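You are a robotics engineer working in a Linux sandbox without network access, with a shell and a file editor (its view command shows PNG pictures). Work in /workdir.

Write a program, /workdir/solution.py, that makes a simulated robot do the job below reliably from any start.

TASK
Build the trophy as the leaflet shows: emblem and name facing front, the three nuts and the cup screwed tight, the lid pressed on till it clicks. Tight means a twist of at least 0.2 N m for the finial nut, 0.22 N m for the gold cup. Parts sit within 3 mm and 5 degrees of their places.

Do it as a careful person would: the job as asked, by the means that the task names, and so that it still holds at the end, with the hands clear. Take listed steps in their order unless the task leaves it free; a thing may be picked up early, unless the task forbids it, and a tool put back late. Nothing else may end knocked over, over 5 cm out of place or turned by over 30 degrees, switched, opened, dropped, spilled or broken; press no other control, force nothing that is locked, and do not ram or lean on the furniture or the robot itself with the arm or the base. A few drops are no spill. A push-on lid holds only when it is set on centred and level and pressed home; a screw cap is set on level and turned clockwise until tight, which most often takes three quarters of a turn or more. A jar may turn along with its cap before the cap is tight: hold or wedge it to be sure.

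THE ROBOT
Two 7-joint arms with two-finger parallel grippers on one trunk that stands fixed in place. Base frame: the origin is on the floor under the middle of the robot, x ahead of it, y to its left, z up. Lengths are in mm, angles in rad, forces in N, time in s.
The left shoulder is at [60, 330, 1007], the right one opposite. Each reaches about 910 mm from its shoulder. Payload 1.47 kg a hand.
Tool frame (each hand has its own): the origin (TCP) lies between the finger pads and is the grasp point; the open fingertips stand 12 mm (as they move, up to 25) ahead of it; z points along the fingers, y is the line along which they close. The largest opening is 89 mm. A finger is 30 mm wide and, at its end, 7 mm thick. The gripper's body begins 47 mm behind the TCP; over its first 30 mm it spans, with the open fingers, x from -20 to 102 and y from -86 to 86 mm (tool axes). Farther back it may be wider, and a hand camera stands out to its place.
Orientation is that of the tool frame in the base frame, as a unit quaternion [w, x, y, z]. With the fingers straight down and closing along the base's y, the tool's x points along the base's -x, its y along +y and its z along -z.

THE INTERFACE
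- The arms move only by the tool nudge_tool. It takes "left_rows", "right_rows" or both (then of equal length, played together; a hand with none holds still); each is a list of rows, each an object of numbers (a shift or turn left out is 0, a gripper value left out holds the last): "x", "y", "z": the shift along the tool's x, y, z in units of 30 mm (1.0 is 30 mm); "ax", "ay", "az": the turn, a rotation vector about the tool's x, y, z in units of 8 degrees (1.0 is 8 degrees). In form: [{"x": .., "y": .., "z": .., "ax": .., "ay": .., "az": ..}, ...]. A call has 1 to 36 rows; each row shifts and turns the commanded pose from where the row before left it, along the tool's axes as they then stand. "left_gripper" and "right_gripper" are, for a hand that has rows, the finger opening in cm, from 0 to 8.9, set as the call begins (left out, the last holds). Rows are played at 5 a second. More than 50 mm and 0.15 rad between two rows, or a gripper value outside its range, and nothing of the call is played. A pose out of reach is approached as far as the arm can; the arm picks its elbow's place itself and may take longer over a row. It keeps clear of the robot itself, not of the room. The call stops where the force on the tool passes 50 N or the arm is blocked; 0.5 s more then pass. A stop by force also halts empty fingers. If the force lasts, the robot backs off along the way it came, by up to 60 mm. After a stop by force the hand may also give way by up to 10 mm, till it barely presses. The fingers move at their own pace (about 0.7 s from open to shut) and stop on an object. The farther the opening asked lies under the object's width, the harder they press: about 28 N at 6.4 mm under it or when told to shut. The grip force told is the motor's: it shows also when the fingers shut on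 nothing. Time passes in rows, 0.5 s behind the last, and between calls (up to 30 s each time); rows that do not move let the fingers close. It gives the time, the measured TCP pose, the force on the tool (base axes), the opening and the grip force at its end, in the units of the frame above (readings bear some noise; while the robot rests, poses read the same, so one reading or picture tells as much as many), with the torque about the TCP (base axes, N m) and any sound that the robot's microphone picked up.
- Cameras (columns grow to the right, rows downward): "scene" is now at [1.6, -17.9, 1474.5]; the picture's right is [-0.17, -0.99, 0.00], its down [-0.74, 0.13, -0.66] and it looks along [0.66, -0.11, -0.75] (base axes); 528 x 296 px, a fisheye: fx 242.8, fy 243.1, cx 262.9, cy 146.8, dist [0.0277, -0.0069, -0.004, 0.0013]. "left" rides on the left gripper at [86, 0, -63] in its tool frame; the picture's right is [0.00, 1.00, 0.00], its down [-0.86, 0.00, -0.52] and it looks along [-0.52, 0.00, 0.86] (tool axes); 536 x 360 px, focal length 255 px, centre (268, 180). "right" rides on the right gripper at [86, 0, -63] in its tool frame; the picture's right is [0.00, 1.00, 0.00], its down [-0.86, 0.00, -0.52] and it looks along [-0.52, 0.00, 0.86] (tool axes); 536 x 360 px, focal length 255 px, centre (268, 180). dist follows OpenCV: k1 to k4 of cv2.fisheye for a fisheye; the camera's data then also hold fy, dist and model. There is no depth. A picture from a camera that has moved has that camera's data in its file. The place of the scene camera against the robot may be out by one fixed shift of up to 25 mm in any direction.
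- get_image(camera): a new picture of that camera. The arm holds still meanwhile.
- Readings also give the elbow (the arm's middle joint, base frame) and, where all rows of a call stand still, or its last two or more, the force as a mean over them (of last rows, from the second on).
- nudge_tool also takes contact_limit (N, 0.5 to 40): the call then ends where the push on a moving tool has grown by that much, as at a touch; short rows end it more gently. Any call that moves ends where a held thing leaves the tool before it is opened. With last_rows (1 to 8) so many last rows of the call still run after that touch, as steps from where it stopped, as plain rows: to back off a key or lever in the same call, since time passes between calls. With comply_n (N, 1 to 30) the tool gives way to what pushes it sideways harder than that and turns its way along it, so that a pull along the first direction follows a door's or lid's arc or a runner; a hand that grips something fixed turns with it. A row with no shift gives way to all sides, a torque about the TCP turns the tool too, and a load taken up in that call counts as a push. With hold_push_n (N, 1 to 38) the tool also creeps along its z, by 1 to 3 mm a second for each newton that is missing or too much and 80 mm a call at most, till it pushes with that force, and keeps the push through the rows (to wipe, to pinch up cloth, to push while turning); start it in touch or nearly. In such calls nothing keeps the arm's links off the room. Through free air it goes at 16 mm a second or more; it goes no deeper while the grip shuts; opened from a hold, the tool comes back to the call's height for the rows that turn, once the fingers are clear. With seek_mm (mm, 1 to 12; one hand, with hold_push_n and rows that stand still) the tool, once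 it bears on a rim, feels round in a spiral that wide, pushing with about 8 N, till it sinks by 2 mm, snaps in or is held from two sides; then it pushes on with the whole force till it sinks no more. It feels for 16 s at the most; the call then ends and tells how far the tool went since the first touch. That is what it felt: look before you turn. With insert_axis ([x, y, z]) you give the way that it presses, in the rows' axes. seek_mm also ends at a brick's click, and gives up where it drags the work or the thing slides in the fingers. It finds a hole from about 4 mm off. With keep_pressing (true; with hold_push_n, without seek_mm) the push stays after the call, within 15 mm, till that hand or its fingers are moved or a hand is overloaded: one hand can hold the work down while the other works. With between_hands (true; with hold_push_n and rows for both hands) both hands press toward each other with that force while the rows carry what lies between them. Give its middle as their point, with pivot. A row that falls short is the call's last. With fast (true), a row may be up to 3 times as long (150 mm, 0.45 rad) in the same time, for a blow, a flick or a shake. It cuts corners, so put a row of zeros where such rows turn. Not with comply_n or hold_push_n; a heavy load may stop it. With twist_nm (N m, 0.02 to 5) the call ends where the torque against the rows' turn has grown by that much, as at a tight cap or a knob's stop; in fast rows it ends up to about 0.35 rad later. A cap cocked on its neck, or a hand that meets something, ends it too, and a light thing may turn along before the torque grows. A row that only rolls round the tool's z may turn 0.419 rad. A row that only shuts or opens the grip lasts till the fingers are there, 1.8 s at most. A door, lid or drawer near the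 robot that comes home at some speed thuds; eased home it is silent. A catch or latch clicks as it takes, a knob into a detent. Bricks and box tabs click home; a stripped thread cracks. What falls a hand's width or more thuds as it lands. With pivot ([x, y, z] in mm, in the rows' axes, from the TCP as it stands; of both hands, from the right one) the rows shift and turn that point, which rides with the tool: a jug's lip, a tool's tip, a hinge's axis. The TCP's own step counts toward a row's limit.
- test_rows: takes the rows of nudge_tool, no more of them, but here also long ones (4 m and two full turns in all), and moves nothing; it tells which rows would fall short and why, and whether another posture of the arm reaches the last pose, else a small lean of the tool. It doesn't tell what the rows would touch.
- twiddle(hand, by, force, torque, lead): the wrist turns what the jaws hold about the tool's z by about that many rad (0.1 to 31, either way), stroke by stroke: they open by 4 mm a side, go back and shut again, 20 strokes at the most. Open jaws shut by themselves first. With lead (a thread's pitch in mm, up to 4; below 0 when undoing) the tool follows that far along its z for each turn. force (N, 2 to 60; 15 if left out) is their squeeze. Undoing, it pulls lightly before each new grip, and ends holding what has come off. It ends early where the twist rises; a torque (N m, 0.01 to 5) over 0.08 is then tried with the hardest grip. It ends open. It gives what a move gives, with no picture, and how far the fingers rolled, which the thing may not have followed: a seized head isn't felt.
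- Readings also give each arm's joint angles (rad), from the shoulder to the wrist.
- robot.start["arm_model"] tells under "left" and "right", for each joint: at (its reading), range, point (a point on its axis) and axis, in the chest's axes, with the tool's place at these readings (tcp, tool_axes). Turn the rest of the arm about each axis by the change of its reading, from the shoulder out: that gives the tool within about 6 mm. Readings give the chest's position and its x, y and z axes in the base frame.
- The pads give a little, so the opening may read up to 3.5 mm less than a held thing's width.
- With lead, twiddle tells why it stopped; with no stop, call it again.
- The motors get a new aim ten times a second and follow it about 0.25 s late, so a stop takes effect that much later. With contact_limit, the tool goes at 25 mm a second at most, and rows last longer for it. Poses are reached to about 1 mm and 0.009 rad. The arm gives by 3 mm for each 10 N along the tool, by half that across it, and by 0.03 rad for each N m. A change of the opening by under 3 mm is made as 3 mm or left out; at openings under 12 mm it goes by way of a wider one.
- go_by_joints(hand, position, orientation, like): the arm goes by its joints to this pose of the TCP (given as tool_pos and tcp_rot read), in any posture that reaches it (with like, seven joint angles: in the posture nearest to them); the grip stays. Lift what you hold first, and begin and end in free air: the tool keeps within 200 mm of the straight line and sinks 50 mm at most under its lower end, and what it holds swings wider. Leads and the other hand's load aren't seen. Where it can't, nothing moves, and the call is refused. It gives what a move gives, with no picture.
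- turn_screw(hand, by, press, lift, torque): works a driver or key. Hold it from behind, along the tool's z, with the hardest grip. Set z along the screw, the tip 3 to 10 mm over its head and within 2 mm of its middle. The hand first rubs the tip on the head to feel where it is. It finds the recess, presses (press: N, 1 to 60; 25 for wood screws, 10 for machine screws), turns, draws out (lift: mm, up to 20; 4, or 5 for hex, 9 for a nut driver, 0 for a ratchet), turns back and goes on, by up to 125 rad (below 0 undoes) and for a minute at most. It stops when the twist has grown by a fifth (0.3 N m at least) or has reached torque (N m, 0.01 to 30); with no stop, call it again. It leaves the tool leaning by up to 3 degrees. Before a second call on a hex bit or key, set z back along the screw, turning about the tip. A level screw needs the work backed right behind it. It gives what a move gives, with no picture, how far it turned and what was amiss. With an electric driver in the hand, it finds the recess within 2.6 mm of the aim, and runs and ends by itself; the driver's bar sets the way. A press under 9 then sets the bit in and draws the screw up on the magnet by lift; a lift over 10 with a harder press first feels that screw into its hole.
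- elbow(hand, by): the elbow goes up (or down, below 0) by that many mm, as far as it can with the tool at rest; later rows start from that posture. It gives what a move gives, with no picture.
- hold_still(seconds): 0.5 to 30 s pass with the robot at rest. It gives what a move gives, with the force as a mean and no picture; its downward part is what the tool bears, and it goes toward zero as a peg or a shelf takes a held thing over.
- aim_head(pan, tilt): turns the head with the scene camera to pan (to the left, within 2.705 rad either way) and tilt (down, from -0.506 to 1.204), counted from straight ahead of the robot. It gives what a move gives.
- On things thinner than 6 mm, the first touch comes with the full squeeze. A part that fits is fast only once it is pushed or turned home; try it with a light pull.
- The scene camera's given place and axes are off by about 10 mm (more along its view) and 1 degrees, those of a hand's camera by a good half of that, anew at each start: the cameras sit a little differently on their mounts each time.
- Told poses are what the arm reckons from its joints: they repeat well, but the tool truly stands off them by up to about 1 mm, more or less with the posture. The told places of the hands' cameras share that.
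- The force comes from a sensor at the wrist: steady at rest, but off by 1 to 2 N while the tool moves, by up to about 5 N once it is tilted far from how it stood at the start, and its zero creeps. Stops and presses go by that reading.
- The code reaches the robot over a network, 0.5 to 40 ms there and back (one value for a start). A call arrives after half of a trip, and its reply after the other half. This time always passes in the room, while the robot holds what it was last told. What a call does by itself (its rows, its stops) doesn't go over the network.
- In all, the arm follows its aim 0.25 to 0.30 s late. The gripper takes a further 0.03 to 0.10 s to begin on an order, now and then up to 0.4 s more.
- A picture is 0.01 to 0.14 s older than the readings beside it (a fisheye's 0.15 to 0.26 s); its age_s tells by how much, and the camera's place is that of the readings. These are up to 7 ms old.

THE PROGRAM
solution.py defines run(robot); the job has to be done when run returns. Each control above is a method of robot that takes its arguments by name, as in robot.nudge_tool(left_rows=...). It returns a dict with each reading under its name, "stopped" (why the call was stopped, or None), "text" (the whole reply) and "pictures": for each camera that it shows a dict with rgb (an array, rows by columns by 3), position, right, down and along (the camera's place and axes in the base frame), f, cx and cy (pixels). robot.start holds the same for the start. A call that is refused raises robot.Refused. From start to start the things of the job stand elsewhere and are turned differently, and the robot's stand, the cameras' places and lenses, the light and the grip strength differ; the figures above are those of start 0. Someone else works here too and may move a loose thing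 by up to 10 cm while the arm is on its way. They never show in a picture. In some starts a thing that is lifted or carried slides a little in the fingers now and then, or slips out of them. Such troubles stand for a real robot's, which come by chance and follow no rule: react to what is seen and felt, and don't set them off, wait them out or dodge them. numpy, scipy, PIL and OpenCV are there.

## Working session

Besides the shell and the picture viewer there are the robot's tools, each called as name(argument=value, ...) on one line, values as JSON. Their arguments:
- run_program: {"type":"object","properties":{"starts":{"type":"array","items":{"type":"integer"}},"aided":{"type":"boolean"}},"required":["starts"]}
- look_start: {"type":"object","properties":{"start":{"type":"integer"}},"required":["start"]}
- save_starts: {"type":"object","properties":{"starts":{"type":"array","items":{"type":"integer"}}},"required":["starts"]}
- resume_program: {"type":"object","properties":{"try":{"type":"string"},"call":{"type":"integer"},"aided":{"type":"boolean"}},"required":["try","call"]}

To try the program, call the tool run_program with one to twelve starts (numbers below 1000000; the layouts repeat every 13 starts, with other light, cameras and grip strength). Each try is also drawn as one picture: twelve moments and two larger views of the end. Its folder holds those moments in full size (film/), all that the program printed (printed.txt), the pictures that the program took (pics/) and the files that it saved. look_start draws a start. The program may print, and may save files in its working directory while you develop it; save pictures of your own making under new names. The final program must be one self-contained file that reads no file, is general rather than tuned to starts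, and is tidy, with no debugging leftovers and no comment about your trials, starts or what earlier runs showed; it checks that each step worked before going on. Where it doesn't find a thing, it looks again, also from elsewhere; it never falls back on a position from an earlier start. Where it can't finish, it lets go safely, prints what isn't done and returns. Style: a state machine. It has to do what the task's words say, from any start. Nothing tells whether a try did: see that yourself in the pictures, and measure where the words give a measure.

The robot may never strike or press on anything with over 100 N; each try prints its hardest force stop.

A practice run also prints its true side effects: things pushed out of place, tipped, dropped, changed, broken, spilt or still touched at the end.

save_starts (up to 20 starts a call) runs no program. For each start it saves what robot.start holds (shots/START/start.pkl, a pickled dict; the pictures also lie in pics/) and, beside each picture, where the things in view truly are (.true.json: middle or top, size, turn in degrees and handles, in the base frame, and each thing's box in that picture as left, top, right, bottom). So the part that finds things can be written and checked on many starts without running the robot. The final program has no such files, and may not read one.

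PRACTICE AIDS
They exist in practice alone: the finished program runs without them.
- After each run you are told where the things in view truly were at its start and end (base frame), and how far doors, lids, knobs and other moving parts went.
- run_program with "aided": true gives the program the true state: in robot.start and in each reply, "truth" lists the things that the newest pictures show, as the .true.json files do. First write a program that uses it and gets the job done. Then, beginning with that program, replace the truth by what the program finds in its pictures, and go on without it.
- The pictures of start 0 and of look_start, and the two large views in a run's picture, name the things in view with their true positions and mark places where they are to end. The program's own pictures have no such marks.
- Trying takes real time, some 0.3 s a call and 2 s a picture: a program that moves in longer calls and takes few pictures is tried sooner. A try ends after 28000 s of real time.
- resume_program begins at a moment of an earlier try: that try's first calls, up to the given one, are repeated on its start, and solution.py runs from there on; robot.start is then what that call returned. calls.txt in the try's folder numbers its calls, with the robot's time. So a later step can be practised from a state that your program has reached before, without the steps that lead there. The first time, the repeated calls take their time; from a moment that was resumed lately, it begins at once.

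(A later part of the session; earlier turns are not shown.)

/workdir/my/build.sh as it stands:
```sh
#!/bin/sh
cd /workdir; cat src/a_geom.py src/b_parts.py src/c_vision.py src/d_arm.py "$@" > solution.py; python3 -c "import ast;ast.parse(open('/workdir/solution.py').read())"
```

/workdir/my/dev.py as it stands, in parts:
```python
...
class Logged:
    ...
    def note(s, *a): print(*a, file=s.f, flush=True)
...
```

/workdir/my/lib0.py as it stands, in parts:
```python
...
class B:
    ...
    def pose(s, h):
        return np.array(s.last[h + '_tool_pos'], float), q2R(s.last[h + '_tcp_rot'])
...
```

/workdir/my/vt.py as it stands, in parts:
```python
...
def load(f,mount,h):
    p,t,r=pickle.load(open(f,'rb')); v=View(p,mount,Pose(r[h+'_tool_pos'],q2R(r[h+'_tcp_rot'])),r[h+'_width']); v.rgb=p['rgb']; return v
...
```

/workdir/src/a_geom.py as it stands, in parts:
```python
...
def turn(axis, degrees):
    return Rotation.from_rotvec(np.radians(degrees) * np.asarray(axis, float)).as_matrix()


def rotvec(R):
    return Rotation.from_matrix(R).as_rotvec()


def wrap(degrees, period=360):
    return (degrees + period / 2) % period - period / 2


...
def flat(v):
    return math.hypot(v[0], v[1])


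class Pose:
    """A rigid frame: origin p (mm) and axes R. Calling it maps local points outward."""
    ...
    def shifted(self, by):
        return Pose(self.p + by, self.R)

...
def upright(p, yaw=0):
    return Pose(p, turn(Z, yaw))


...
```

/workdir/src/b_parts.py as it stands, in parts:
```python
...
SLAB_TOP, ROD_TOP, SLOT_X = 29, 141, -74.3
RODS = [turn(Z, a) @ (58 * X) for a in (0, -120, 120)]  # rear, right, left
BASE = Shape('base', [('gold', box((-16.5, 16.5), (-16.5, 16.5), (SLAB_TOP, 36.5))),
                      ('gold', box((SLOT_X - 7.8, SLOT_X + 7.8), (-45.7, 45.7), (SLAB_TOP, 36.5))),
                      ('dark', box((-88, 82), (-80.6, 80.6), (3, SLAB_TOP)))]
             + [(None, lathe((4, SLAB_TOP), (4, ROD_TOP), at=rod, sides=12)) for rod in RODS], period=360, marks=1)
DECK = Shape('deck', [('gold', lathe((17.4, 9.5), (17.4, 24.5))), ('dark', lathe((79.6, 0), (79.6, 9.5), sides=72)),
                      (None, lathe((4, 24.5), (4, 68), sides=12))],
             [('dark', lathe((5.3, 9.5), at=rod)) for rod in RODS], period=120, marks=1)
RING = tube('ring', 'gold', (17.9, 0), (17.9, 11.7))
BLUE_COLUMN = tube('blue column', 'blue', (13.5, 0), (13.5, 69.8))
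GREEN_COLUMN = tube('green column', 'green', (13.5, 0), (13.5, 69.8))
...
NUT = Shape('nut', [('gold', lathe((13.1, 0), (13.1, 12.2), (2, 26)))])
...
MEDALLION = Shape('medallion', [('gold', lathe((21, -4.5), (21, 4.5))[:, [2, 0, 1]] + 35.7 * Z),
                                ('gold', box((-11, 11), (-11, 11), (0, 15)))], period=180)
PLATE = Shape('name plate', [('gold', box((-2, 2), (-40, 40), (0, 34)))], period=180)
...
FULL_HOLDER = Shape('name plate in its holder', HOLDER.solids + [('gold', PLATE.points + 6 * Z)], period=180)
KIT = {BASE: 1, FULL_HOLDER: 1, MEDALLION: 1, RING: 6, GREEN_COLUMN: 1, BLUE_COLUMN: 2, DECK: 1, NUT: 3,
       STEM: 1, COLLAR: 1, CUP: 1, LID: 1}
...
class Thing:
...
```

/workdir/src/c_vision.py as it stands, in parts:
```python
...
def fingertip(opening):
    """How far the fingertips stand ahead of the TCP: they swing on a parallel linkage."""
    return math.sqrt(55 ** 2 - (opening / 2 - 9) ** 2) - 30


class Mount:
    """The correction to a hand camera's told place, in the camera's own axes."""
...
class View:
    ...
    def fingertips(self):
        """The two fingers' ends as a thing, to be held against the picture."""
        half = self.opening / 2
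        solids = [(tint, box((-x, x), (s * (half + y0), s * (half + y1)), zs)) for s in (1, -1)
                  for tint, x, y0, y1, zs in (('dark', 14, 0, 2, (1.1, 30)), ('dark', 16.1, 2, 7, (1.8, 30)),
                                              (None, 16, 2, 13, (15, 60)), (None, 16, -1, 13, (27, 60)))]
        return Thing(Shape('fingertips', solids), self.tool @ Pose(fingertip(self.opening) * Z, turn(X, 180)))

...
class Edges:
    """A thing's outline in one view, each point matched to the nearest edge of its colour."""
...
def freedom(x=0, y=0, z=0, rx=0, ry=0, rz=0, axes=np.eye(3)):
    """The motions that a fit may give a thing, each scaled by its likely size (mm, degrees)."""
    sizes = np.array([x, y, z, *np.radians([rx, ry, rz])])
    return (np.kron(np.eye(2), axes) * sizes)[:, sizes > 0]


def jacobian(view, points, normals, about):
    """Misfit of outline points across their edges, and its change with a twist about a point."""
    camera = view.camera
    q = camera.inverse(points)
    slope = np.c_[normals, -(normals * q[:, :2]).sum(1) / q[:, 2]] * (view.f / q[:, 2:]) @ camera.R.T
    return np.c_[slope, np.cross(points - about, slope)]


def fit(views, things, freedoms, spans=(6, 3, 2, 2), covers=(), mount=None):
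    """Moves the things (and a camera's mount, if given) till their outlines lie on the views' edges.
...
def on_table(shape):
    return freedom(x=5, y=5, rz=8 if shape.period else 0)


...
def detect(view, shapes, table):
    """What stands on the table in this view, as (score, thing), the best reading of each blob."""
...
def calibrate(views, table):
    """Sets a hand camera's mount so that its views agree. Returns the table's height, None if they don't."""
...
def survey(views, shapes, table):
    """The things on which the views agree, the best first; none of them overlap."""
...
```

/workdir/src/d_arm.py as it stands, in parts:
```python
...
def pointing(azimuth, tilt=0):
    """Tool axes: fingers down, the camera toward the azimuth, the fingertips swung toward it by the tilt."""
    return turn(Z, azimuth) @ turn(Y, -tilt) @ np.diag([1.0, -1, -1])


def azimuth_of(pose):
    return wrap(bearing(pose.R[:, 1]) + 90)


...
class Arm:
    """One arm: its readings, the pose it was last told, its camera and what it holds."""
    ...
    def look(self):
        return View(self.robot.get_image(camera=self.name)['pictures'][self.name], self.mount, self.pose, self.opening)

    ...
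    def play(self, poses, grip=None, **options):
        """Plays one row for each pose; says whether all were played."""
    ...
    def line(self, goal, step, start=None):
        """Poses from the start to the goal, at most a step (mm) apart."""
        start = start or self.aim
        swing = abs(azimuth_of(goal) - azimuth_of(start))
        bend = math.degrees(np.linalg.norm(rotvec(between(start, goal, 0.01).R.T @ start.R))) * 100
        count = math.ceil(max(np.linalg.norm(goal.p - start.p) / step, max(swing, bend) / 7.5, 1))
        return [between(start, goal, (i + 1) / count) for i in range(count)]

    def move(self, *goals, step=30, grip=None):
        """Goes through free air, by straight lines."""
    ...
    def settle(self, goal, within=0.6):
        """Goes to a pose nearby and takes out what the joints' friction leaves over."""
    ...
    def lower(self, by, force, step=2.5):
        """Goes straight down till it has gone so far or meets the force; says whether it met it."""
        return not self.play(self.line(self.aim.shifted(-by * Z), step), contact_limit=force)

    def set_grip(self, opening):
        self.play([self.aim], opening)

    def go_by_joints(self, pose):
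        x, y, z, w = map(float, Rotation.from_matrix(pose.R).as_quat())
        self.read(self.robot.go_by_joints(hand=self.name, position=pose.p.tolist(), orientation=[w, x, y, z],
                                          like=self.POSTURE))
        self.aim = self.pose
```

View /workdir/my/v.png

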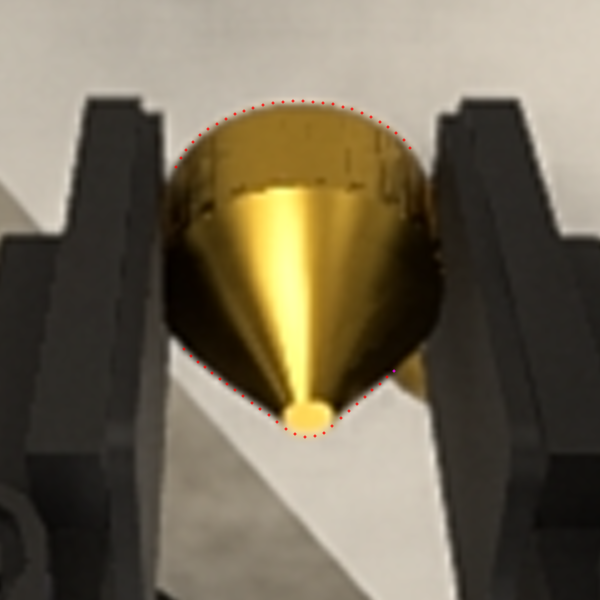

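```bash
cd /workdir/my; cat > t2.py <<'E'
from vt import *
m=Mount(); V=[load(f,m,'right') for f in sorted(glob.glob('/workdir/runs/011_start0/p00[12]*_right.pkl'))]; calibrate(V,740)
for n in (42,47,53,59,65):
    v=load(f'/workdir/runs/011_start0/p00{n}_right.pkl',m,'right'); t=v.fingertips(); e=Edges(v,t,np.zeros(v.size,np.float32),4); out=[]
    for s in (1,-1):
        k=(e.strength>.06)&(e.local[:,1]*s>0); J=jacobian(v,t.pose(e.local[k]),e.normals[k],t.pose.p)[:,:3]@v.tool.R
        r=least_squares(lambda x:np.r_[J[:,1:]@x-e.offsets[k],x*.1],np.zeros(2),loss='cauchy',f_scale=.5); out.append((k.sum(),r.x.round(2)))
    print(n,v.opening,out)
E
python3 t2.py
cat > /workdir/my/x2.py <<'E'

def grasp_pose(part, az, tilt, width, low, back=4):
    R = pointing(az, tilt); t = fingertip(width)
    edge = part.p + Z * (low + (16 - back) * math.sin(math.radians(tilt)))
    return Pose(edge - R @ (-back, 0, t), R)
def over(a, g, top, grip=None):
    top = max(a.aim.p[2], top)
    a.move(Pose((*a.aim.p[:2], top), a.aim.R), Pose((*g.p[:2], top), g.R), g, grip=grip)
def pick(a, r, thing, az, tilt, width, low, back=4, extra=22):
    for _ in range(3):
        g = grasp_pose(thing.pose, az, tilt, width, low, back)
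        over(a, g.shifted(55 * Z), 920, width + extra)
        v = a.look(); p0 = thing.pose.p.copy(); sc = fit([v], [thing], [on_table(thing.shape)])
        r.note('relook', thing.shape.name, sc, (thing.pose.p - p0).round(2), thing.pose.yaw)
        if sc[0][0] > .5: break
        a.move(a.aim.shifted(70 * Z), grip=89)
        thing.pose = min((t for _, t in detect(a.look(), [thing.shape], 740)), key=lambda t: flat(t.pose.p - p0)).pose
    g = grasp_pose(thing.pose, az, tilt, width, low, back)
    a.settle(g.shifted(8 * Z)); a.lower(8, 6, 4)
    a.set_grip(max(width - 8, 0))
    a.load = Thing(thing.shape, a.pose.inverse @ thing.pose)
    if thing.shape is FULL_HOLDER: a.load = Thing(PLATE, a.pose.inverse @ thing.pose.shifted(6 * Z))
    if thing.shape in (FULL_HOLDER, MEDALLION):
        a.load.pose = a.pose.inverse @ upright((a.pose @ a.load.pose).p, wrap(azimuth_of(a.pose) + 90, 180))
    a.move(a.aim.shifted(40 * Z), step=15)
def inhand(a, r):
    v = a.look(); t = Thing(a.load.shape, a.pose @ a.load.pose)
    sc = fit([v], [t], [freedom(x=2, y=1, z=.1, ry=.5, rz=3 if t.shape is DECK else 0, axes=a.pose.R)], spans=(8, 4, 2))
    new = a.pose.inverse @ t.pose
    r.note('in hand', t.shape.name, sc, (new.p - a.load.pose.p).round(2), np.degrees(rotvec(new.R @ a.load.pose.R.T)).round(1), new.p.round(2))
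    a.load.pose = new
    return v
def put(a, r, xy, az):
    R = turn(Z, az - azimuth_of(a.aim)) @ a.aim.R
    g = Pose(np.array([*xy, 740]) - R @ a.load.pose.p, R)
    over(a, g.shifted(5 * Z), 880); a.lower(8, 4, 1.5)
    a.set_grip(a.opening + 14); a.move(a.aim.shifted(80 * Z)); a.load = None
def tool_for(a, part, az=None):
    g = part @ a.load.pose.inverse
    if az is not None: g = Pose(part.p, turn(Z, az - azimuth_of(g)) @ part.R) @ a.load.pose.inverse
    return g
def insert(a, r, base, local, gap, depth, az=None, top=960, force=8):
    """hover gap+12 over the seat, go down by depth past the mouth"""
    over(a, tool_for(a, base.pose @ Pose(local), az).shifted((gap + 14) * Z), top)
    v = inhand(a, r); b = Thing(BASE, base.pose); sc = fit([v], [b], [on_table(BASE)], spans=(3, 2), covers=[a.pose(s) for s in a.load.solids])
    r.note('base seen', sc, (b.pose.p - base.pose.p).round(2), round(b.pose.yaw - base.pose.yaw, 2))
    g = tool_for(a, base.pose @ Pose(local), az).shifted((gap + 3) * Z); a.settle(g); r.note('miss', (a.pose.p - g.p).round(2))
    hit = a.lower(9, 5, 1.5)
    if hit:
        r.note('HIT at', (a.pose @ a.load.pose).p[2] - 740 - local[2])
        a.play([a.aim], hold_push_n=8, seek_mm=4, insert_axis=(a.aim.R.T @ -Z).tolist())
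    rest = (a.pose @ a.load.pose).p[2] - (740 + local[2] + gap - depth)
    if rest > 0: a.lower(rest, force, 3)
    r.note('ends', ((a.pose @ a.load.pose).p - base.pose(local)).round(2))
def release(a, by=12, up=60):
    a.set_grip(a.opening + by); a.move(a.aim.shifted(up * Z), step=15); a.load = None
def save(r, T, arms, name): pickle.dump((r.n, [(t.shape.name, t.pose.p, t.pose.R) for t in T], [(a.mount.pose.p, a.mount.pose.R) for a in arms]), open(name + '.pkl', 'wb'))
def restore(robot, f):
    n, TT, MM = pickle.load(open(f, 'rb')); r = Logged(robot, n); arms = Arm(r, 'left'), Arm(r, 'right')
    for a, m in zip(arms, MM): a.mount.pose = Pose(*m); a.mount.known = True
    return r, arms, [Thing({k.name: k for k in KIT}[k], Pose(p, R)) for k, p, R in TT]
def near(T, sh, xy): return min((t for t in T if t.shape is sh), key=lambda t: flat(t.pose.p[:2] - xy))
E
cat > /workdir/my/x3.py <<'E'
def run(robot):
    r = Logged(robot); L, Rr = arms = Arm(r, 'left'), Arm(r, 'right'); V = []
    for a in arms: a.go_by_joints(a.rest)
    for a in arms:
        vs = []
        for p, az, th in [([690,400,1010],5,22),([720,140,1010],-15,25),([640,230,930],-85,12),([640,260,930],70,12),([780,280,930],0,34),([690,300,930],0,0)]:
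            a.move(Pose([p[0], p[1] * a.side, p[2]], pointing(az * a.side, th)), step=45); vs.append(a.look())
        a.move(a.rest, step=45); r.note(calibrate(vs, 740)); V += vs
    T = survey(V, KIT, 740)
    t = near(T, RING, (610, 43)); pick(L, r, t, -27, 12, 35, 1.5); inhand(L, r); put(L, r, (595, 330), 0); t.pose.p[:2] = 595, 330; L.move(L.rest)
    t = near(T, NUT, (596, -123)); pick(Rr, r, t, 60, 0, 26, 2, 0); inhand(Rr, r); put(Rr, r, (600, -440), 0); t.pose.p[:2] = 600, -440
    base = near(T, BASE, (745, -25)); a = Rr
    g = Pose(base.pose((SLOT_X, 0, SLAB_TOP + 1 + fingertip(15))), pointing(-90))
    over(a, g.shifted(25 * Z), 930, 30); a.settle(g.shifted(10 * Z)); a.lower(10, 6, 3); a.set_grip(5)
    d = np.array([632, -60, 740]) - base.pose.p
    a.play(a.line(a.aim.shifted(d), 6))
    a.set_grip(30); a.aim = a.pose; a.move(a.aim.shifted(130 * Z), grip=30); base.pose.p += d * .96
    v = a.look(); r.note('base', fit([v], [base], [on_table(BASE)], spans=(14, 8, 4, 2)), base.pose.p, base.pose.yaw)
    a.move(a.rest); a = L
    a.move(Pose((650, -20, 930), pointing(-30, 18)), step=45, grip=89); v = a.look(); r.note('base', fit([v], [base], [on_table(BASE)], spans=(6, 4, 2)), base.pose.p, base.pose.yaw)
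    save(r, T, arms, 's1')
    t = near(T, FULL_HOLDER, (0, 0)); pick(a, r, t, t.pose.yaw - 90, 0, 4, 22, 0)
    insert(a, r, base, (SLOT_X, 0, SLAB_TOP), 7.5, 10, top=900); release(a, 10, 110); a.look()
    t = near(T, MEDALLION, (0, 0)); pick(a, r, t, t.pose.yaw, 12, 42, 26, 0); inhand(a, r); put(a, r, (670, 310), 0); t.pose = upright((670, 310, 740))
    pick(a, r, t, -90, 0, 9, 41, 0); insert(a, r, base, (0, 0, SLAB_TOP), 7.5, 10, top=960); release(a, 10, 90); a.look()
    save(r, T, arms, 's2')
    for xy, rod in (((735, 105), 0), ((643, 120), 1), ((604, 177), 2)):
        pick(a, r, near(T, RING, xy), -20, 14, 35, 1.5); insert(a, r, base, RODS[rod] + SLAB_TOP * Z, 112, 60, -30, 930); release(a, 10, 80); a.look()
    for sh, xy, rod in ((GREEN_COLUMN, (768, 261), 0), (BLUE_COLUMN, (742, 160), 1), (BLUE_COLUMN, (805, 133), 2)):
        pick(a, r, near(T, sh, xy), -15, 20, 26, 44); insert(a, r, base, RODS[rod] + (SLAB_TOP + 12) * Z, 100, 103, -30, 980); release(a, 10, 80); a.look()
    for xy, rod in (((687, 255), 0), ((590, 259), 1), ((595, 330), 2)):
        pick(a, r, near(T, RING, xy), -10, 14, 35, 1.5); insert(a, r, base, RODS[rod] + (SLAB_TOP + 82) * Z, 30, 33, -30, 930); release(a, 10, 60); a.look()
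    a.move(a.rest); save(r, T, arms, 's3')
E
cd /workdir; my/build.sh my/dev.py my/x2.py my/x3.py
```

```text
42 47.5 [(np.int64(61), array([-0.01, -0.61])), (np.int64(65), array([ 0.12, -0.7 ]))]
47 25.8 [(np.int64(33), array([ 0.9, -0.2])), (np.int64(46), array([ 0.26, -0.28]))]
53 30.0 [(np.int64(52), array([-0.4 , -0.53])), (np.int64(60), array([-0.32, -0.44]))]
59 13.3 [(np.int64(24), array([-0.19, -1.71])), (np.int64(49), array([-0.21, -7.74]))]
65 30.0 [(np.int64(53), array([-0.11,  0.32])), (np.int64(60), array([0.2 , 0.54]))]
```

run_program(starts=[0])

```text
start 0: the program ran to its end; ended at 443 s after 263 calls; force stops 0; side effects: none; picture: runs/012_start0/film.png
truly, at the start (base frame, mm): gold ring middle [610.0, 43.0, 746.0], turned -80.0 degrees; gold ring middle [735.0, 105.0, 746.0], turned -94.0 degrees; blue column middle [805.0, 133.0, 775.0], turned -73.0 degrees; gold ring middle [643.0, 120.0, 746.0], turned -88.0 degrees; gold ring middle [604.0, 177.0, 746.0], turned -105.0 degrees; blue column middle [742.0, 160.0, 775.0], turned -92.0 degrees; gold ring middle [590.0, 259.0, 746.0], turned -96.0 degrees; gold ring middle [687.0, 255.0, 746.0], turned -69.0 degrees; green column middle [768.0, 261.0, 775.0], turned -88.0 degrees; emblem medallion middle [800.0, 346.0, 768.0], turned -120.0 degrees; name plate middle [665.0, 365.0, 763.0], turned -94.0 degrees; trophy deck middle [747.0, -228.0, 774.0], turned -83.0 degrees; cup stem middle [612.0, -295.0, 753.0], turned -101.0 degrees; finial nut middle [596.0, -123.0, 753.0], turned -65.0 degrees; finial nut middle [594.0, -182.0, 753.0], turned -85.0 degrees; finial nut middle [592.0, -243.0, 753.0], turned -113.0 degrees
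truly, at the end (base frame, mm): gold ring middle [606.0, -3.0, 857.0], turned -66.0 degrees; gold ring middle [693.0, -52.0, 775.0], turned -95.0 degrees; blue column middle [607.0, -103.0, 816.0], turned -88.0 degrees; gold ring middle [607.0, -103.0, 775.0], turned -86.0 degrees; gold ring middle [606.0, -3.0, 775.0], turned -109.0 degrees; blue column middle [606.0, -2.0, 816.0], turned -106.0 degrees; gold ring middle [607.0, -103.0, 857.0], turned -116.0 degrees; gold ring middle [693.0, -52.0, 857.0], turned -87.0 degrees; green column middle [694.0, -52.0, 816.0], turned -97.0 degrees; emblem medallion middle [669.0, 279.0, 759.0], turned -95.0 degrees; name plate middle [562.0, -53.0, 786.0], turned -89.0 degrees; trophy deck middle [747.0, -228.0, 774.0], turned -83.0 degrees; cup stem middle [612.0, -295.0, 753.0], turned -101.0 degrees; finial nut middle [594.0, -182.0, 753.0], turned -85.0 degrees; finial nut middle [592.0, -243.0, 753.0], turned -113.0 degrees; gold cup middle [862.0, -428.0, 773.0], turned -69.0 degrees
```

```bash
cd /workdir; grep -E "^(in hand|relook|base|HIT|ends|miss)|stopped|heard|gripper=(0|1|2|3.4)" runs/012_start0/log.txt | sed -e 's/stopped in row \([0-9]*\) ([a-z]* hand): the force on the tool changed.*/TOUCH\1/' -e 's/j6.*t [0-9.]* *|//' | cut -c1-150 | head -90
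```

```text
relook ring [(1.0, 87)] [0.43 0.06 0.  ] 0.0
33 nudge l rows=1 gripper=2.7 -> [610.5, 42.5, 767.6] F [0.1, -0.3, 1.9] Mz 0.0 w 36.1  
in hand ring [(0.5432098765432098, 81)] [-0.25 -0.12  0.07] [-0.   0.7  0. ] [-5.42 -0.13 27.19]
37 nudge l rows=6 contact_limit=4 -> [595.2, 329.8, 767.6] F [0.0, 0.1, 0.2] Mz -0.01 w 36.1 j6 0.326 t 84.3 TOUCH6
relook nut [(0.9850746268656716, 67)] [ 0.45 -0.06  0.  ] 0.0
46 nudge r rows=1 gripper=1.8 -> [596.8, -123.5, 767.4] F [0.1, 0.1, 0.3] Mz 0.01 w 25.8  
in hand nut [(0.9607843137254902, 51)] [-0.59  0.13  0.04] [ 0.  -0.3  0. ] [-0.51 -0.08 27.44]
50 nudge r rows=6 contact_limit=4 -> [600.6, -440.3, 767.2] F [0.1, 0.2, 0.3] Mz 0.0 w 25.8 j6 0.688 t 106.3 TOUCH6
56 nudge r rows=1 gripper=0.5 -> [672.0, -25.0, 794.5] F [0.2, 0.3, 0.3] Mz -0.02 w 13.3  
base [(0.8343949044585988, 314)] [636.57789235 -53.54617103 740.        ] -0.05675456082456954
base [(0.7684563758389261, 298)] [636.71402012 -53.53870257 740.        ] -0.02212270345424916
64 nudge l rows=17 gripper=2.6 -> [665.2, 366.0, 842.3] F [0.2, 0.2, -0.2] Mz 0.0 w 25.5  
relook name plate in its holder [(0.49142857142857144, 175)] [0.87 0.29 0.  ] -4.217705815769587
68 nudge l rows=5 gripper=2.6 -> [665.5, 365.6, 841.6] F [0.3, 0.0, 0.2] Mz 0.0 w 25.5  
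relook name plate in its holder [(0.5113636363636364, 176)] [0.95 0.56 0.  ] -4.298861697773659
74 nudge l rows=1 gripper=0.0 -> [666.6, 366.0, 786.2] F [0.2, 0.4, -0.2] Mz 0.0 w 4.2  
in hand name plate [(0.5294117647058824, 51)] [ 1.69 -0.89  0.  ] [-0.  0. -0.] [ 1.   -0.59 40.2 ]
base seen [(0.8514056224899599, 249)] [0.96 0.97 0.  ] 0.06
miss [-0.17 -0.24  0.2 ]
ends [ 1.2  -0.09 -0.2 ]
81 nudge l rows=1 gripper=1.42 -> [562.8, -52.6, 808.9] F [0.1, 0.3, 0.2] Mz 0.0 w 14.1  
relook medallion [(1.0, 101)] [ 0.11 -0.3   0.  ] -29.858809407274325
89 nudge l rows=1 gripper=3.4 -> [796.1, 349.0, 792.2] F [0.3, 0.3, 0.0] Mz 0.0 w 42.2  
in hand medallion [(0.3310344827586207, 145)] [-0.99 -0.32 -0.01] [-0. -0.  0.] [-6.94 -0.25 52.09]
93 nudge l rows=6 contact_limit=4 -> [666.5, 309.7, 798.0] F [0.3, 0.2, 0.7] Mz -0.01 w 41.4 j6 0.536 t 172.3 TOUCH3
relook medallion [(0.5425531914893617, 94)] [1.27 4.2  0.  ] -4.344338144865928
101 nudge l rows=1 gripper=0.1 -> [671.5, 313.6, 805.9] F [0.2, 0.5, 0.1] Mz 0.0 w 0.0  
in hand medallion [(0.16666666666666666, 54)] [ 1.67 -1.4   0.  ] [-0.  0.  0.] [ 0.79 -1.08 65.9 ]
base seen [(0.6341463414634146, 287)] [0.51 0.18 0.  ] 0.19
miss [-0.24 -0.1   0.21]
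ends [-0.14 -0.04 -2.99]
108 nudge l rows=1 gripper=1.0 -> [634.1, -53.4, 831.2] F [-3.2, 1.0, -0.2] Mz 0.05 w 9.1  
relook ring [(1.0, 87)] [-0.01  0.19  0.  ] 0.0
115 nudge l rows=1 gripper=2.7 -> [734.1, 106.4, 769.9] F [0.4, 0.5, 2.2] Mz 0.0 w 34.6  
in hand ring [(0.9473684210526315, 76)] [ 1.48 -0.48  0.07] [ 0.   0.4 -0. ] [-4.220e+00 -1.000e-02  2.947e+01]
base seen [(0.86875, 160)] [-0.72  0.13  0.  ] 0.11
miss [-0.35 -0.02 -0.13]
ends [ 0.39  0.65 51.78]
relook ring [(0.9767441860465116, 86)] [ 0.4  -0.26  0.  ] 0.0
133 nudge l rows=1 gripper=2.7 -> [640.7, 120.1, 769.3] F [0.5, 0.1, -0.3] Mz -0.01 w 35.0  
in hand ring [(0.8846153846153846, 78)] [0.35 0.37 0.08] [ 0.   0.5 -0. ] [-4.04 -0.03 29.18]
base seen [(0.8776595744680851, 188)] [1.43 0.79 0.  ] 0.19
miss [ 0.44 -0.32 -0.22]
ends [ 0.33  0.5  52.08]
relook ring [(1.0, 86)] [0.44 0.1  0.  ] 0.0
150 nudge l rows=1 gripper=2.7 -> [602.6, 177.8, 768.6] F [0.4, 0.4, 0.1] Mz -0.01 w 35.7  
in hand ring [(0.6707317073170732, 82)] [-0.35 -0.21  0.08] [-0.   0.6 -0. ] [-5.25 -0.05 28.33]
base seen [(0.7350993377483444, 302)] [0.07 0.62 0.  ] 0.1
miss [ 0.31  0.3  -0.07]
158 nudge l rows=6 contact_limit=5 -> [607.0, -2.2, 907.3] F [0.3, 0.5, 0.0] Mz -0.01 w 35.7 j6 0.82 t 261.6 TOUCH6
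HIT at 109.52300575837012
159 nudge l rows=1 hold_push_n=8 seek_mm=4 insert_axis=[-0.23, 0.01, 0.97] -> [603.7, -1.6, 834.1] F [-1.8, 0.7, 0.5] Mz 0.02 w 35.7 j6 0.634 t 273.5 
ends [-2.22  1.15 36.35]
relook green column [(0.9659090909090909, 88)] [0.18 0.   0.  ] 0.0
168 nudge l rows=1 gripper=1.8 -> [763.6, 262.9, 812.7] F [0.2, 0.2, -0.1] Mz 0.0 w 25.5  
in hand green column [(0.717948717948718, 78)] [1.26 0.08 0.25] [-0.   1.3  0. ] [-1.906e+01 -2.000e-02  7.022e+01]
base seen [(0.9398496240601504, 133)] [-0.96  0.48  0.  ] 0.75
miss [-0.14  0.48  0.08]
174 nudge l rows=33 contact_limit=8 -> [690.6, -49.4, 887.0] F [-0.9, 3.1, -2.6] Mz 0.01 w 25.5 j6 0.822 t 297.6 TOUCH22
ends [-0.06  2.05 33.38]
relook blue column [(0.0, 87)] [0. 0. 0.] 0.0
relook blue column [(0.8045977011494253, 87)] [-0.16  0.36  0.  ] 0.0
189 nudge l rows=1 gripper=1.8 -> [800.6, 135.2, 812.9] F [0.5, 0.1, 0.0] Mz 0.0 w 27.0  
in hand blue column [(0.7790697674418605, 86)] [ 1.21 -0.01  0.2 ] [-0.   0.9 -0. ] [-19.18  -0.48  70.36]
base seen [(0.8511904761904762, 168)] [0.22 1.03 0.  ] 0.83
miss [-0.35  0.12  0.24]
195 nudge l rows=33 contact_limit=8 -> [603.4, -100.9, 853.6] F [0.6, 1.5, 0.4] Mz 0.03 w 27.0 j6 0.632 t 330.1 TOUCH33
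ends [ 0.42  0.12 -0.12]
relook blue column [(0.0, 88)] [0. 0. 0.] 0.0
relook blue column [(0.7471264367816092, 87)] [ 0.12 -0.21  0.  ] 0.0
207 nudge l rows=1 gripper=1.8 -> [749.5, 179.8, 813.0] F [0.1, 0.2, 0.1] Mz 0.0 w 26.2  
in hand blue column [(0.8765432098765432, 81)] [0.92 0.42 0.15] [ 0.   0.6 -0. ] [-1.956e+01  5.000e-02  7.037e+01]
base seen [(0.6678700361010831, 277)] [0.18 0.86 0.  ] 0.84
miss [ 0.15 -0.34  0.02]
212 nudge l rows=6 contact_limit=5 -> [603.7, -0.4, 951.9] F [0.4, 0.0, -0.1] Mz 0.01 w 26.2 j6 0.73 t 352.0 TOUCH6
HIT at 98.021749119466
214 nudge l rows=8 contact_limit=8 -> [603.1, -0.4, 854.0] F [-0.4, 0.1, -0.3] Mz 0.01 w 26.2 j6 0.508 t 367.1 TOUCH8
ends [-0.57  0.7   0.11]
relook ring [(0.9195402298850575, 87)] [ 2.81 -2.04  0.  ] 0.0
222 nudge l rows=1 gripper=2.7 -> [687.6, 254.2, 768.5] F [0.4, 0.4, 0.0] Mz -0.01 w 36.1  
in hand ring [(0.6951219512195121, 82)] [ 1.46 -0.14  0.03] [0.  0.2 0. ] [-3.05  0.3  28.28]
base seen [(0.7756410256410257, 156)] [-2.16  0.35  0.  ] 0.74
miss [ 0.32  0.29 -0.59]
227 nudge l rows=6 contact_limit=5 -> [691.6, -50.8, 907.3] F [-0.1, 0.3, -0.2] Mz 0.02 w 36.1 j6 1.044 t 384.7 TOUCH6
HIT at 28.108114128400416
228 nudge l rows=1 hold_push_n=8 seek_mm=4 insert_axis=[-0.24, -0.0, 0.97] -> [691.4, -50.5, 879.3] F [0.4, 0.1, 0.2] Mz 0.0 w 36.1 j6 0.962 t 389.1 s
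ends [0.   0.75 0.14]
relook ring [(1.0, 86)] [0.75 0.08 0.  ] 0.0
237 nudge l rows=1 gripper=2.7 -> [588.9, 259.9, 769.5] F [0.1, 0.1, -0.1] Mz 0.0 w 36.1  
in hand ring [(0.9629629629629629, 81)] [-0.09 -0.28  0.08] [ 0.   0.7 -0. ] [-5.380e+00 -1.000e-02  2.916e+01]
```

View /workdir/runs/012_start0/film.png

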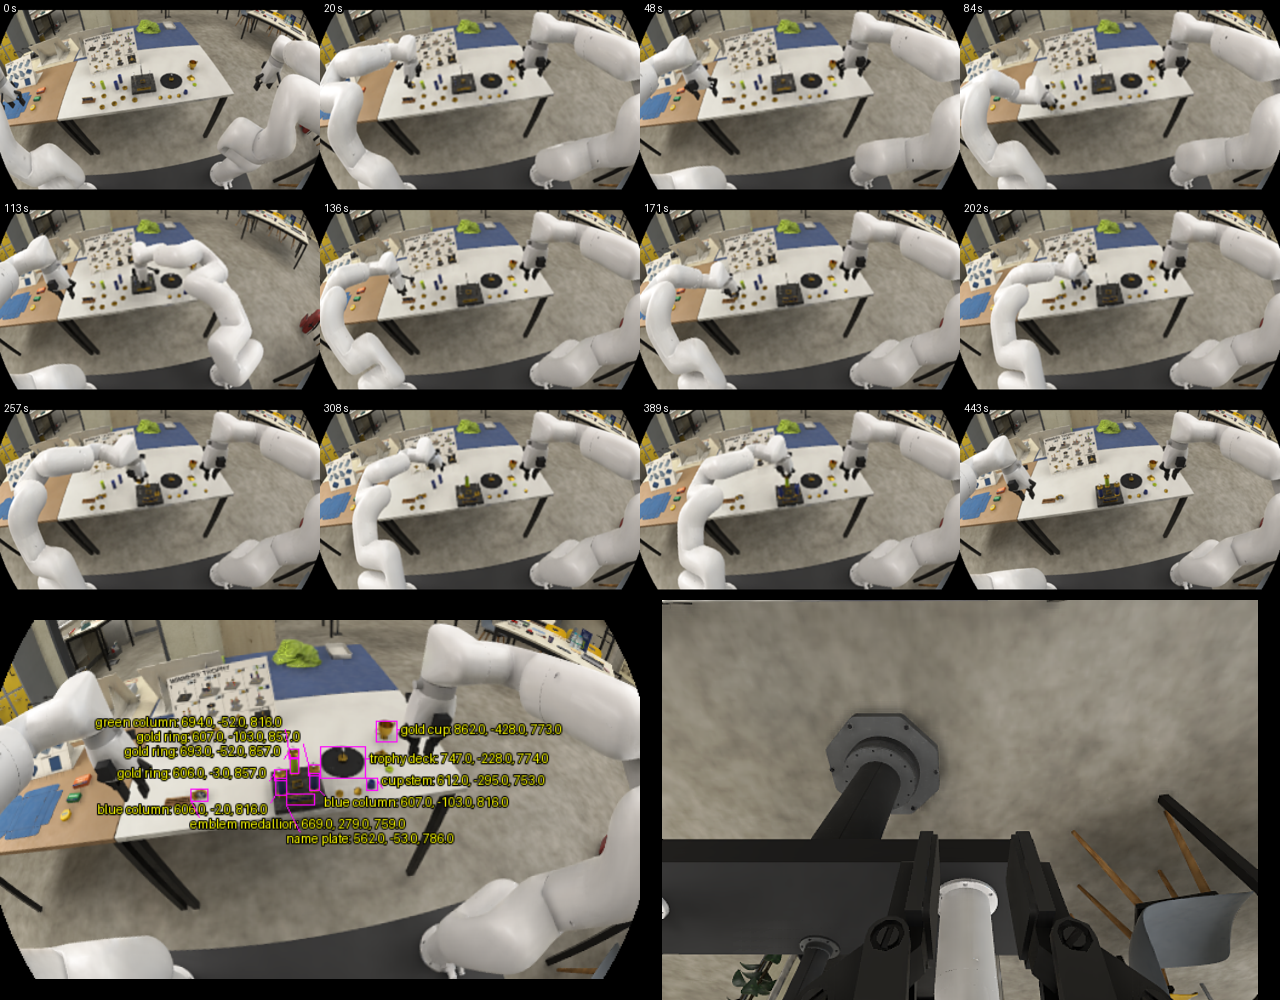

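```bash
cd /workdir; ls; ls src my runs; wc -l src/* my/*.py; cat src/a_geom.py src/b_parts.py
```

```text
my
pics
runs
shots
solution.py
src
start0
my:
build.sh
cal0.pkl
calib0.py
cals.pkl
dev.py
dims.pkl
dims.py
dims2.py
dims3.py
dims4.py
fing.py
fing2.py
geo.py
lib0.py
meas.py
pv.py
scenes.png
seg.py
show.py
t1.py
t2.py
v.png
v2.png
vs.py
vt.py
x1.py
x2.py
x3.py

runs:
002_start1
003_start0
004_start0
005_start0
006_start0
007_start0
008_start0
009_start0
010_start0
010_start1
010_start11
010_start2
010_start3
010_start4
010_start5
010_start6
010_start8
010_start9
011_start0
012_start0

src:
a_geom.py
b_parts.py
c_vision.py
d_arm.py
   92 src/a_geom.py
   77 src/b_parts.py
  349 src/c_vision.py
  144 src/d_arm.py
   62 my/calib0.py
   23 my/dev.py
   48 my/dims.py
   59 my/dims2.py
   18 my/dims3.py
   31 my/dims4.py
   22 my/fing.py
   26 my/fing2.py
   14 my/geo.py
   48 my/lib0.py
   31 my/meas.py
    8 my/pv.py
   22 my/seg.py
   12 my/show.py
   13 my/t1.py
    8 my/t2.py
   32 my/vs.py
   32 my/vt.py
   56 my/x1.py
   62 my/x2.py
   33 my/x3.py
 1322 total
import functools
import itertools
import math

import cv2
import numpy as np
from scipy import ndimage
from scipy.optimize import least_squares
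from scipy.spatial import ConvexHull, cKDTree
from scipy.spatial.transform import Rotation

X, Y, Z = np.eye(3)


# ---------------------------------------------------------------- geometry

def turn(axis, degrees):
    return Rotation.from_rotvec(np.radians(degrees) * np.asarray(axis, float)).as_matrix()


def rotvec(R):
    return Rotation.from_matrix(R).as_rotvec()


def wrap(degrees, period=360):
    return (degrees + period / 2) % period - period / 2


def bearing(v):
    return math.degrees(math.atan2(v[1], v[0]))


def flat(v):
    return math.hypot(v[0], v[1])


class Pose:
    """A rigid frame: origin p (mm) and axes R. Calling it maps local points outward."""

    def __init__(self, p=(0, 0, 0), R=np.eye(3)):
        self.p, self.R = np.array(p, float), np.array(R, float)

    def __call__(self, points):
        return np.asarray(points, float) @ self.R.T + self.p

    def __matmul__(self, other):
        return Pose(self(other.p), self.R @ other.R)

    @property
    def inverse(self):
        return Pose(-self.p @ self.R, self.R.T)

    @property
    def yaw(self):
        return bearing(self.R[:, 0])

    @property
    def lean(self):
        return math.degrees(math.acos(np.clip(self.R[2, 2], -1, 1)))

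    def shifted(self, by):
        return Pose(self.p + by, self.R)

    def twisted(self, shift, spin, about):
        """Moved by a shift and a rotation vector about a point."""
        Q = Rotation.from_rotvec(spin).as_matrix()
        return Pose(about + Q @ (self.p - about) + shift, Q @ self.R)


def upright(p, yaw=0):
    return Pose(p, turn(Z, yaw))


def lathe(*profile, at=(0, 0, 0), sides=40):
    """Points of a solid of revolution, from (radius, height) pairs."""
    a = np.linspace(0, 2 * np.pi, sides, endpoint=False)
    return np.vstack([np.c_[r * np.cos(a), r * np.sin(a), np.full(sides, float(z))] for r, z in profile]) + at


def box(xs, ys, zs):
    return np.array(list(itertools.product(xs, ys, zs)), float)


def skin(points, spacing=4):
    """Points spread over the surface of the points' convex hull."""
    spread = [points]
    for corners in points[ConvexHull(points).simplices]:
        n = math.ceil(np.linalg.norm(corners - np.roll(corners, 1, 0), axis=1).max() / spacing)
        i, j = np.triu_indices(n + 1)
        spread.append(np.c_[i, j - i, n - j] @ corners / n)
    spread = np.vstack(spread)
    return spread[np.unique(np.round(spread / spacing), axis=0, return_index=True)[1]]


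# ---------------------------------------------------------------- the parts

class Shape:
    """A kind of thing: convex solids and flat holes, each with its tint.

    Its origin is the middle of its underside; x points to the rear of the trophy.
    The first `marks` solids make the blob of colour by which it is found.
    `period` is the turn (degrees) after which it looks the same, 0 if it is round.
    """

    def __init__(self, name, solids, holes=(), period=0, marks=None):
        self.name, self.solids, self.holes, self.period = name, list(solids), list(holes), period
        self.marks = [points for _, points in self.solids[:marks]]
        self.tint = self.solids[0][0]
        self.points = np.vstack([points for _, points in self.solids])
        self.height = self.points[:, 2].max()
        self.radius = np.hypot(*self.points[:, :2].T).max()

    def skin(self):
        return np.vstack([skin(points) for _, points in self.solids])


def tube(name, tint, *profile):
    height = profile[-1][1]
    return Shape(name, [(tint, lathe(*profile))], [('dark', lathe((4.7, height))), ('dark', lathe((4.7, 0)))])


SLAB_TOP, ROD_TOP, SLOT_X = 29, 141, -74.3
RODS = [turn(Z, a) @ (58 * X) for a in (0, -120, 120)]  # rear, right, left

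BASE = Shape('base', [('gold', box((-16.5, 16.5), (-16.5, 16.5), (SLAB_TOP, 36.5))),
                      ('gold', box((SLOT_X - 7.8, SLOT_X + 7.8), (-45.7, 45.7), (SLAB_TOP, 36.5))),
                      ('dark', box((-88, 82), (-80.6, 80.6), (3, SLAB_TOP)))]
             + [(None, lathe((4, SLAB_TOP), (4, ROD_TOP), at=rod, sides=12)) for rod in RODS], period=360, marks=1)
DECK = Shape('deck', [('gold', lathe((17.4, 9.5), (17.4, 24.5))), ('dark', lathe((79.6, 0), (79.6, 9.5), sides=72)),
                      (None, lathe((4, 24.5), (4, 68), sides=12))],
             [('dark', lathe((5.3, 9.5), at=rod)) for rod in RODS], period=120, marks=1)
RING = tube('ring', 'gold', (17.9, 0), (17.9, 11.7))
BLUE_COLUMN = tube('blue column', 'blue', (13.5, 0), (13.5, 69.8))
GREEN_COLUMN = tube('green column', 'green', (13.5, 0), (13.5, 69.8))
STEM = tube('stem', 'blue', (15.4, 0), (15.4, 5), (11.6, 25.8))
COLLAR = tube('collar', 'green', (15.2, 0), (15.2, 9.7))
NUT = Shape('nut', [('gold', lathe((13.1, 0), (13.1, 12.2), (2, 26)))])
LID = Shape('lid', [('gold', lathe((30.2, 4.8), (30.2, 8), (10, 18))), ('gold', lathe((7.3, 18), (7.3, 32), (4, 37))),
                    ('gold', lathe((26, 0), (26, 4.8)))])
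CUP = Shape('cup', [('gold', lathe((14, 15), (26, 32), (29, 44), (30.5, 66))), ('gold', lathe((16, 0), (11, 15)))]
            + [('gold', box((-3, 3), (28 * s, 52 * s), (36, 58))) for s in (1, -1)], period=180)
MEDALLION = Shape('medallion', [('gold', lathe((21, -4.5), (21, 4.5))[:, [2, 0, 1]] + 35.7 * Z),
                                ('gold', box((-11, 11), (-11, 11), (0, 15)))], period=180)
PLATE = Shape('name plate', [('gold', box((-2, 2), (-40, 40), (0, 34)))], period=180)
HOLDER = Shape('plate holder', [('gold', box((-19, 19), (-51, 51), (0, 6))), ('gold', box((-7, 7), (-45, 45), (6, 15)))],
               period=180)
FULL_HOLDER = Shape('name plate in its holder', HOLDER.solids + [('gold', PLATE.points + 6 * Z)], period=180)

KIT = {BASE: 1, FULL_HOLDER: 1, MEDALLION: 1, RING: 6, GREEN_COLUMN: 1, BLUE_COLUMN: 2, DECK: 1, NUT: 3,
       STEM: 1, COLLAR: 1, CUP: 1, LID: 1}
LANDMARKS = RING, GREEN_COLUMN, BLUE_COLUMN, NUT, STEM, COLLAR, LID


class Thing:
    def __init__(self, shape, pose):
        self.shape, self.pose = shape, pose

    @property
    def middle(self):
        return self.pose(Z * self.shape.height / 2)

    @property
    def skin(self):
        return self.pose(self.shape.skin)

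    @property
    def solids(self):
        return [self.pose(points) for _, points in self.shape.solids]
```

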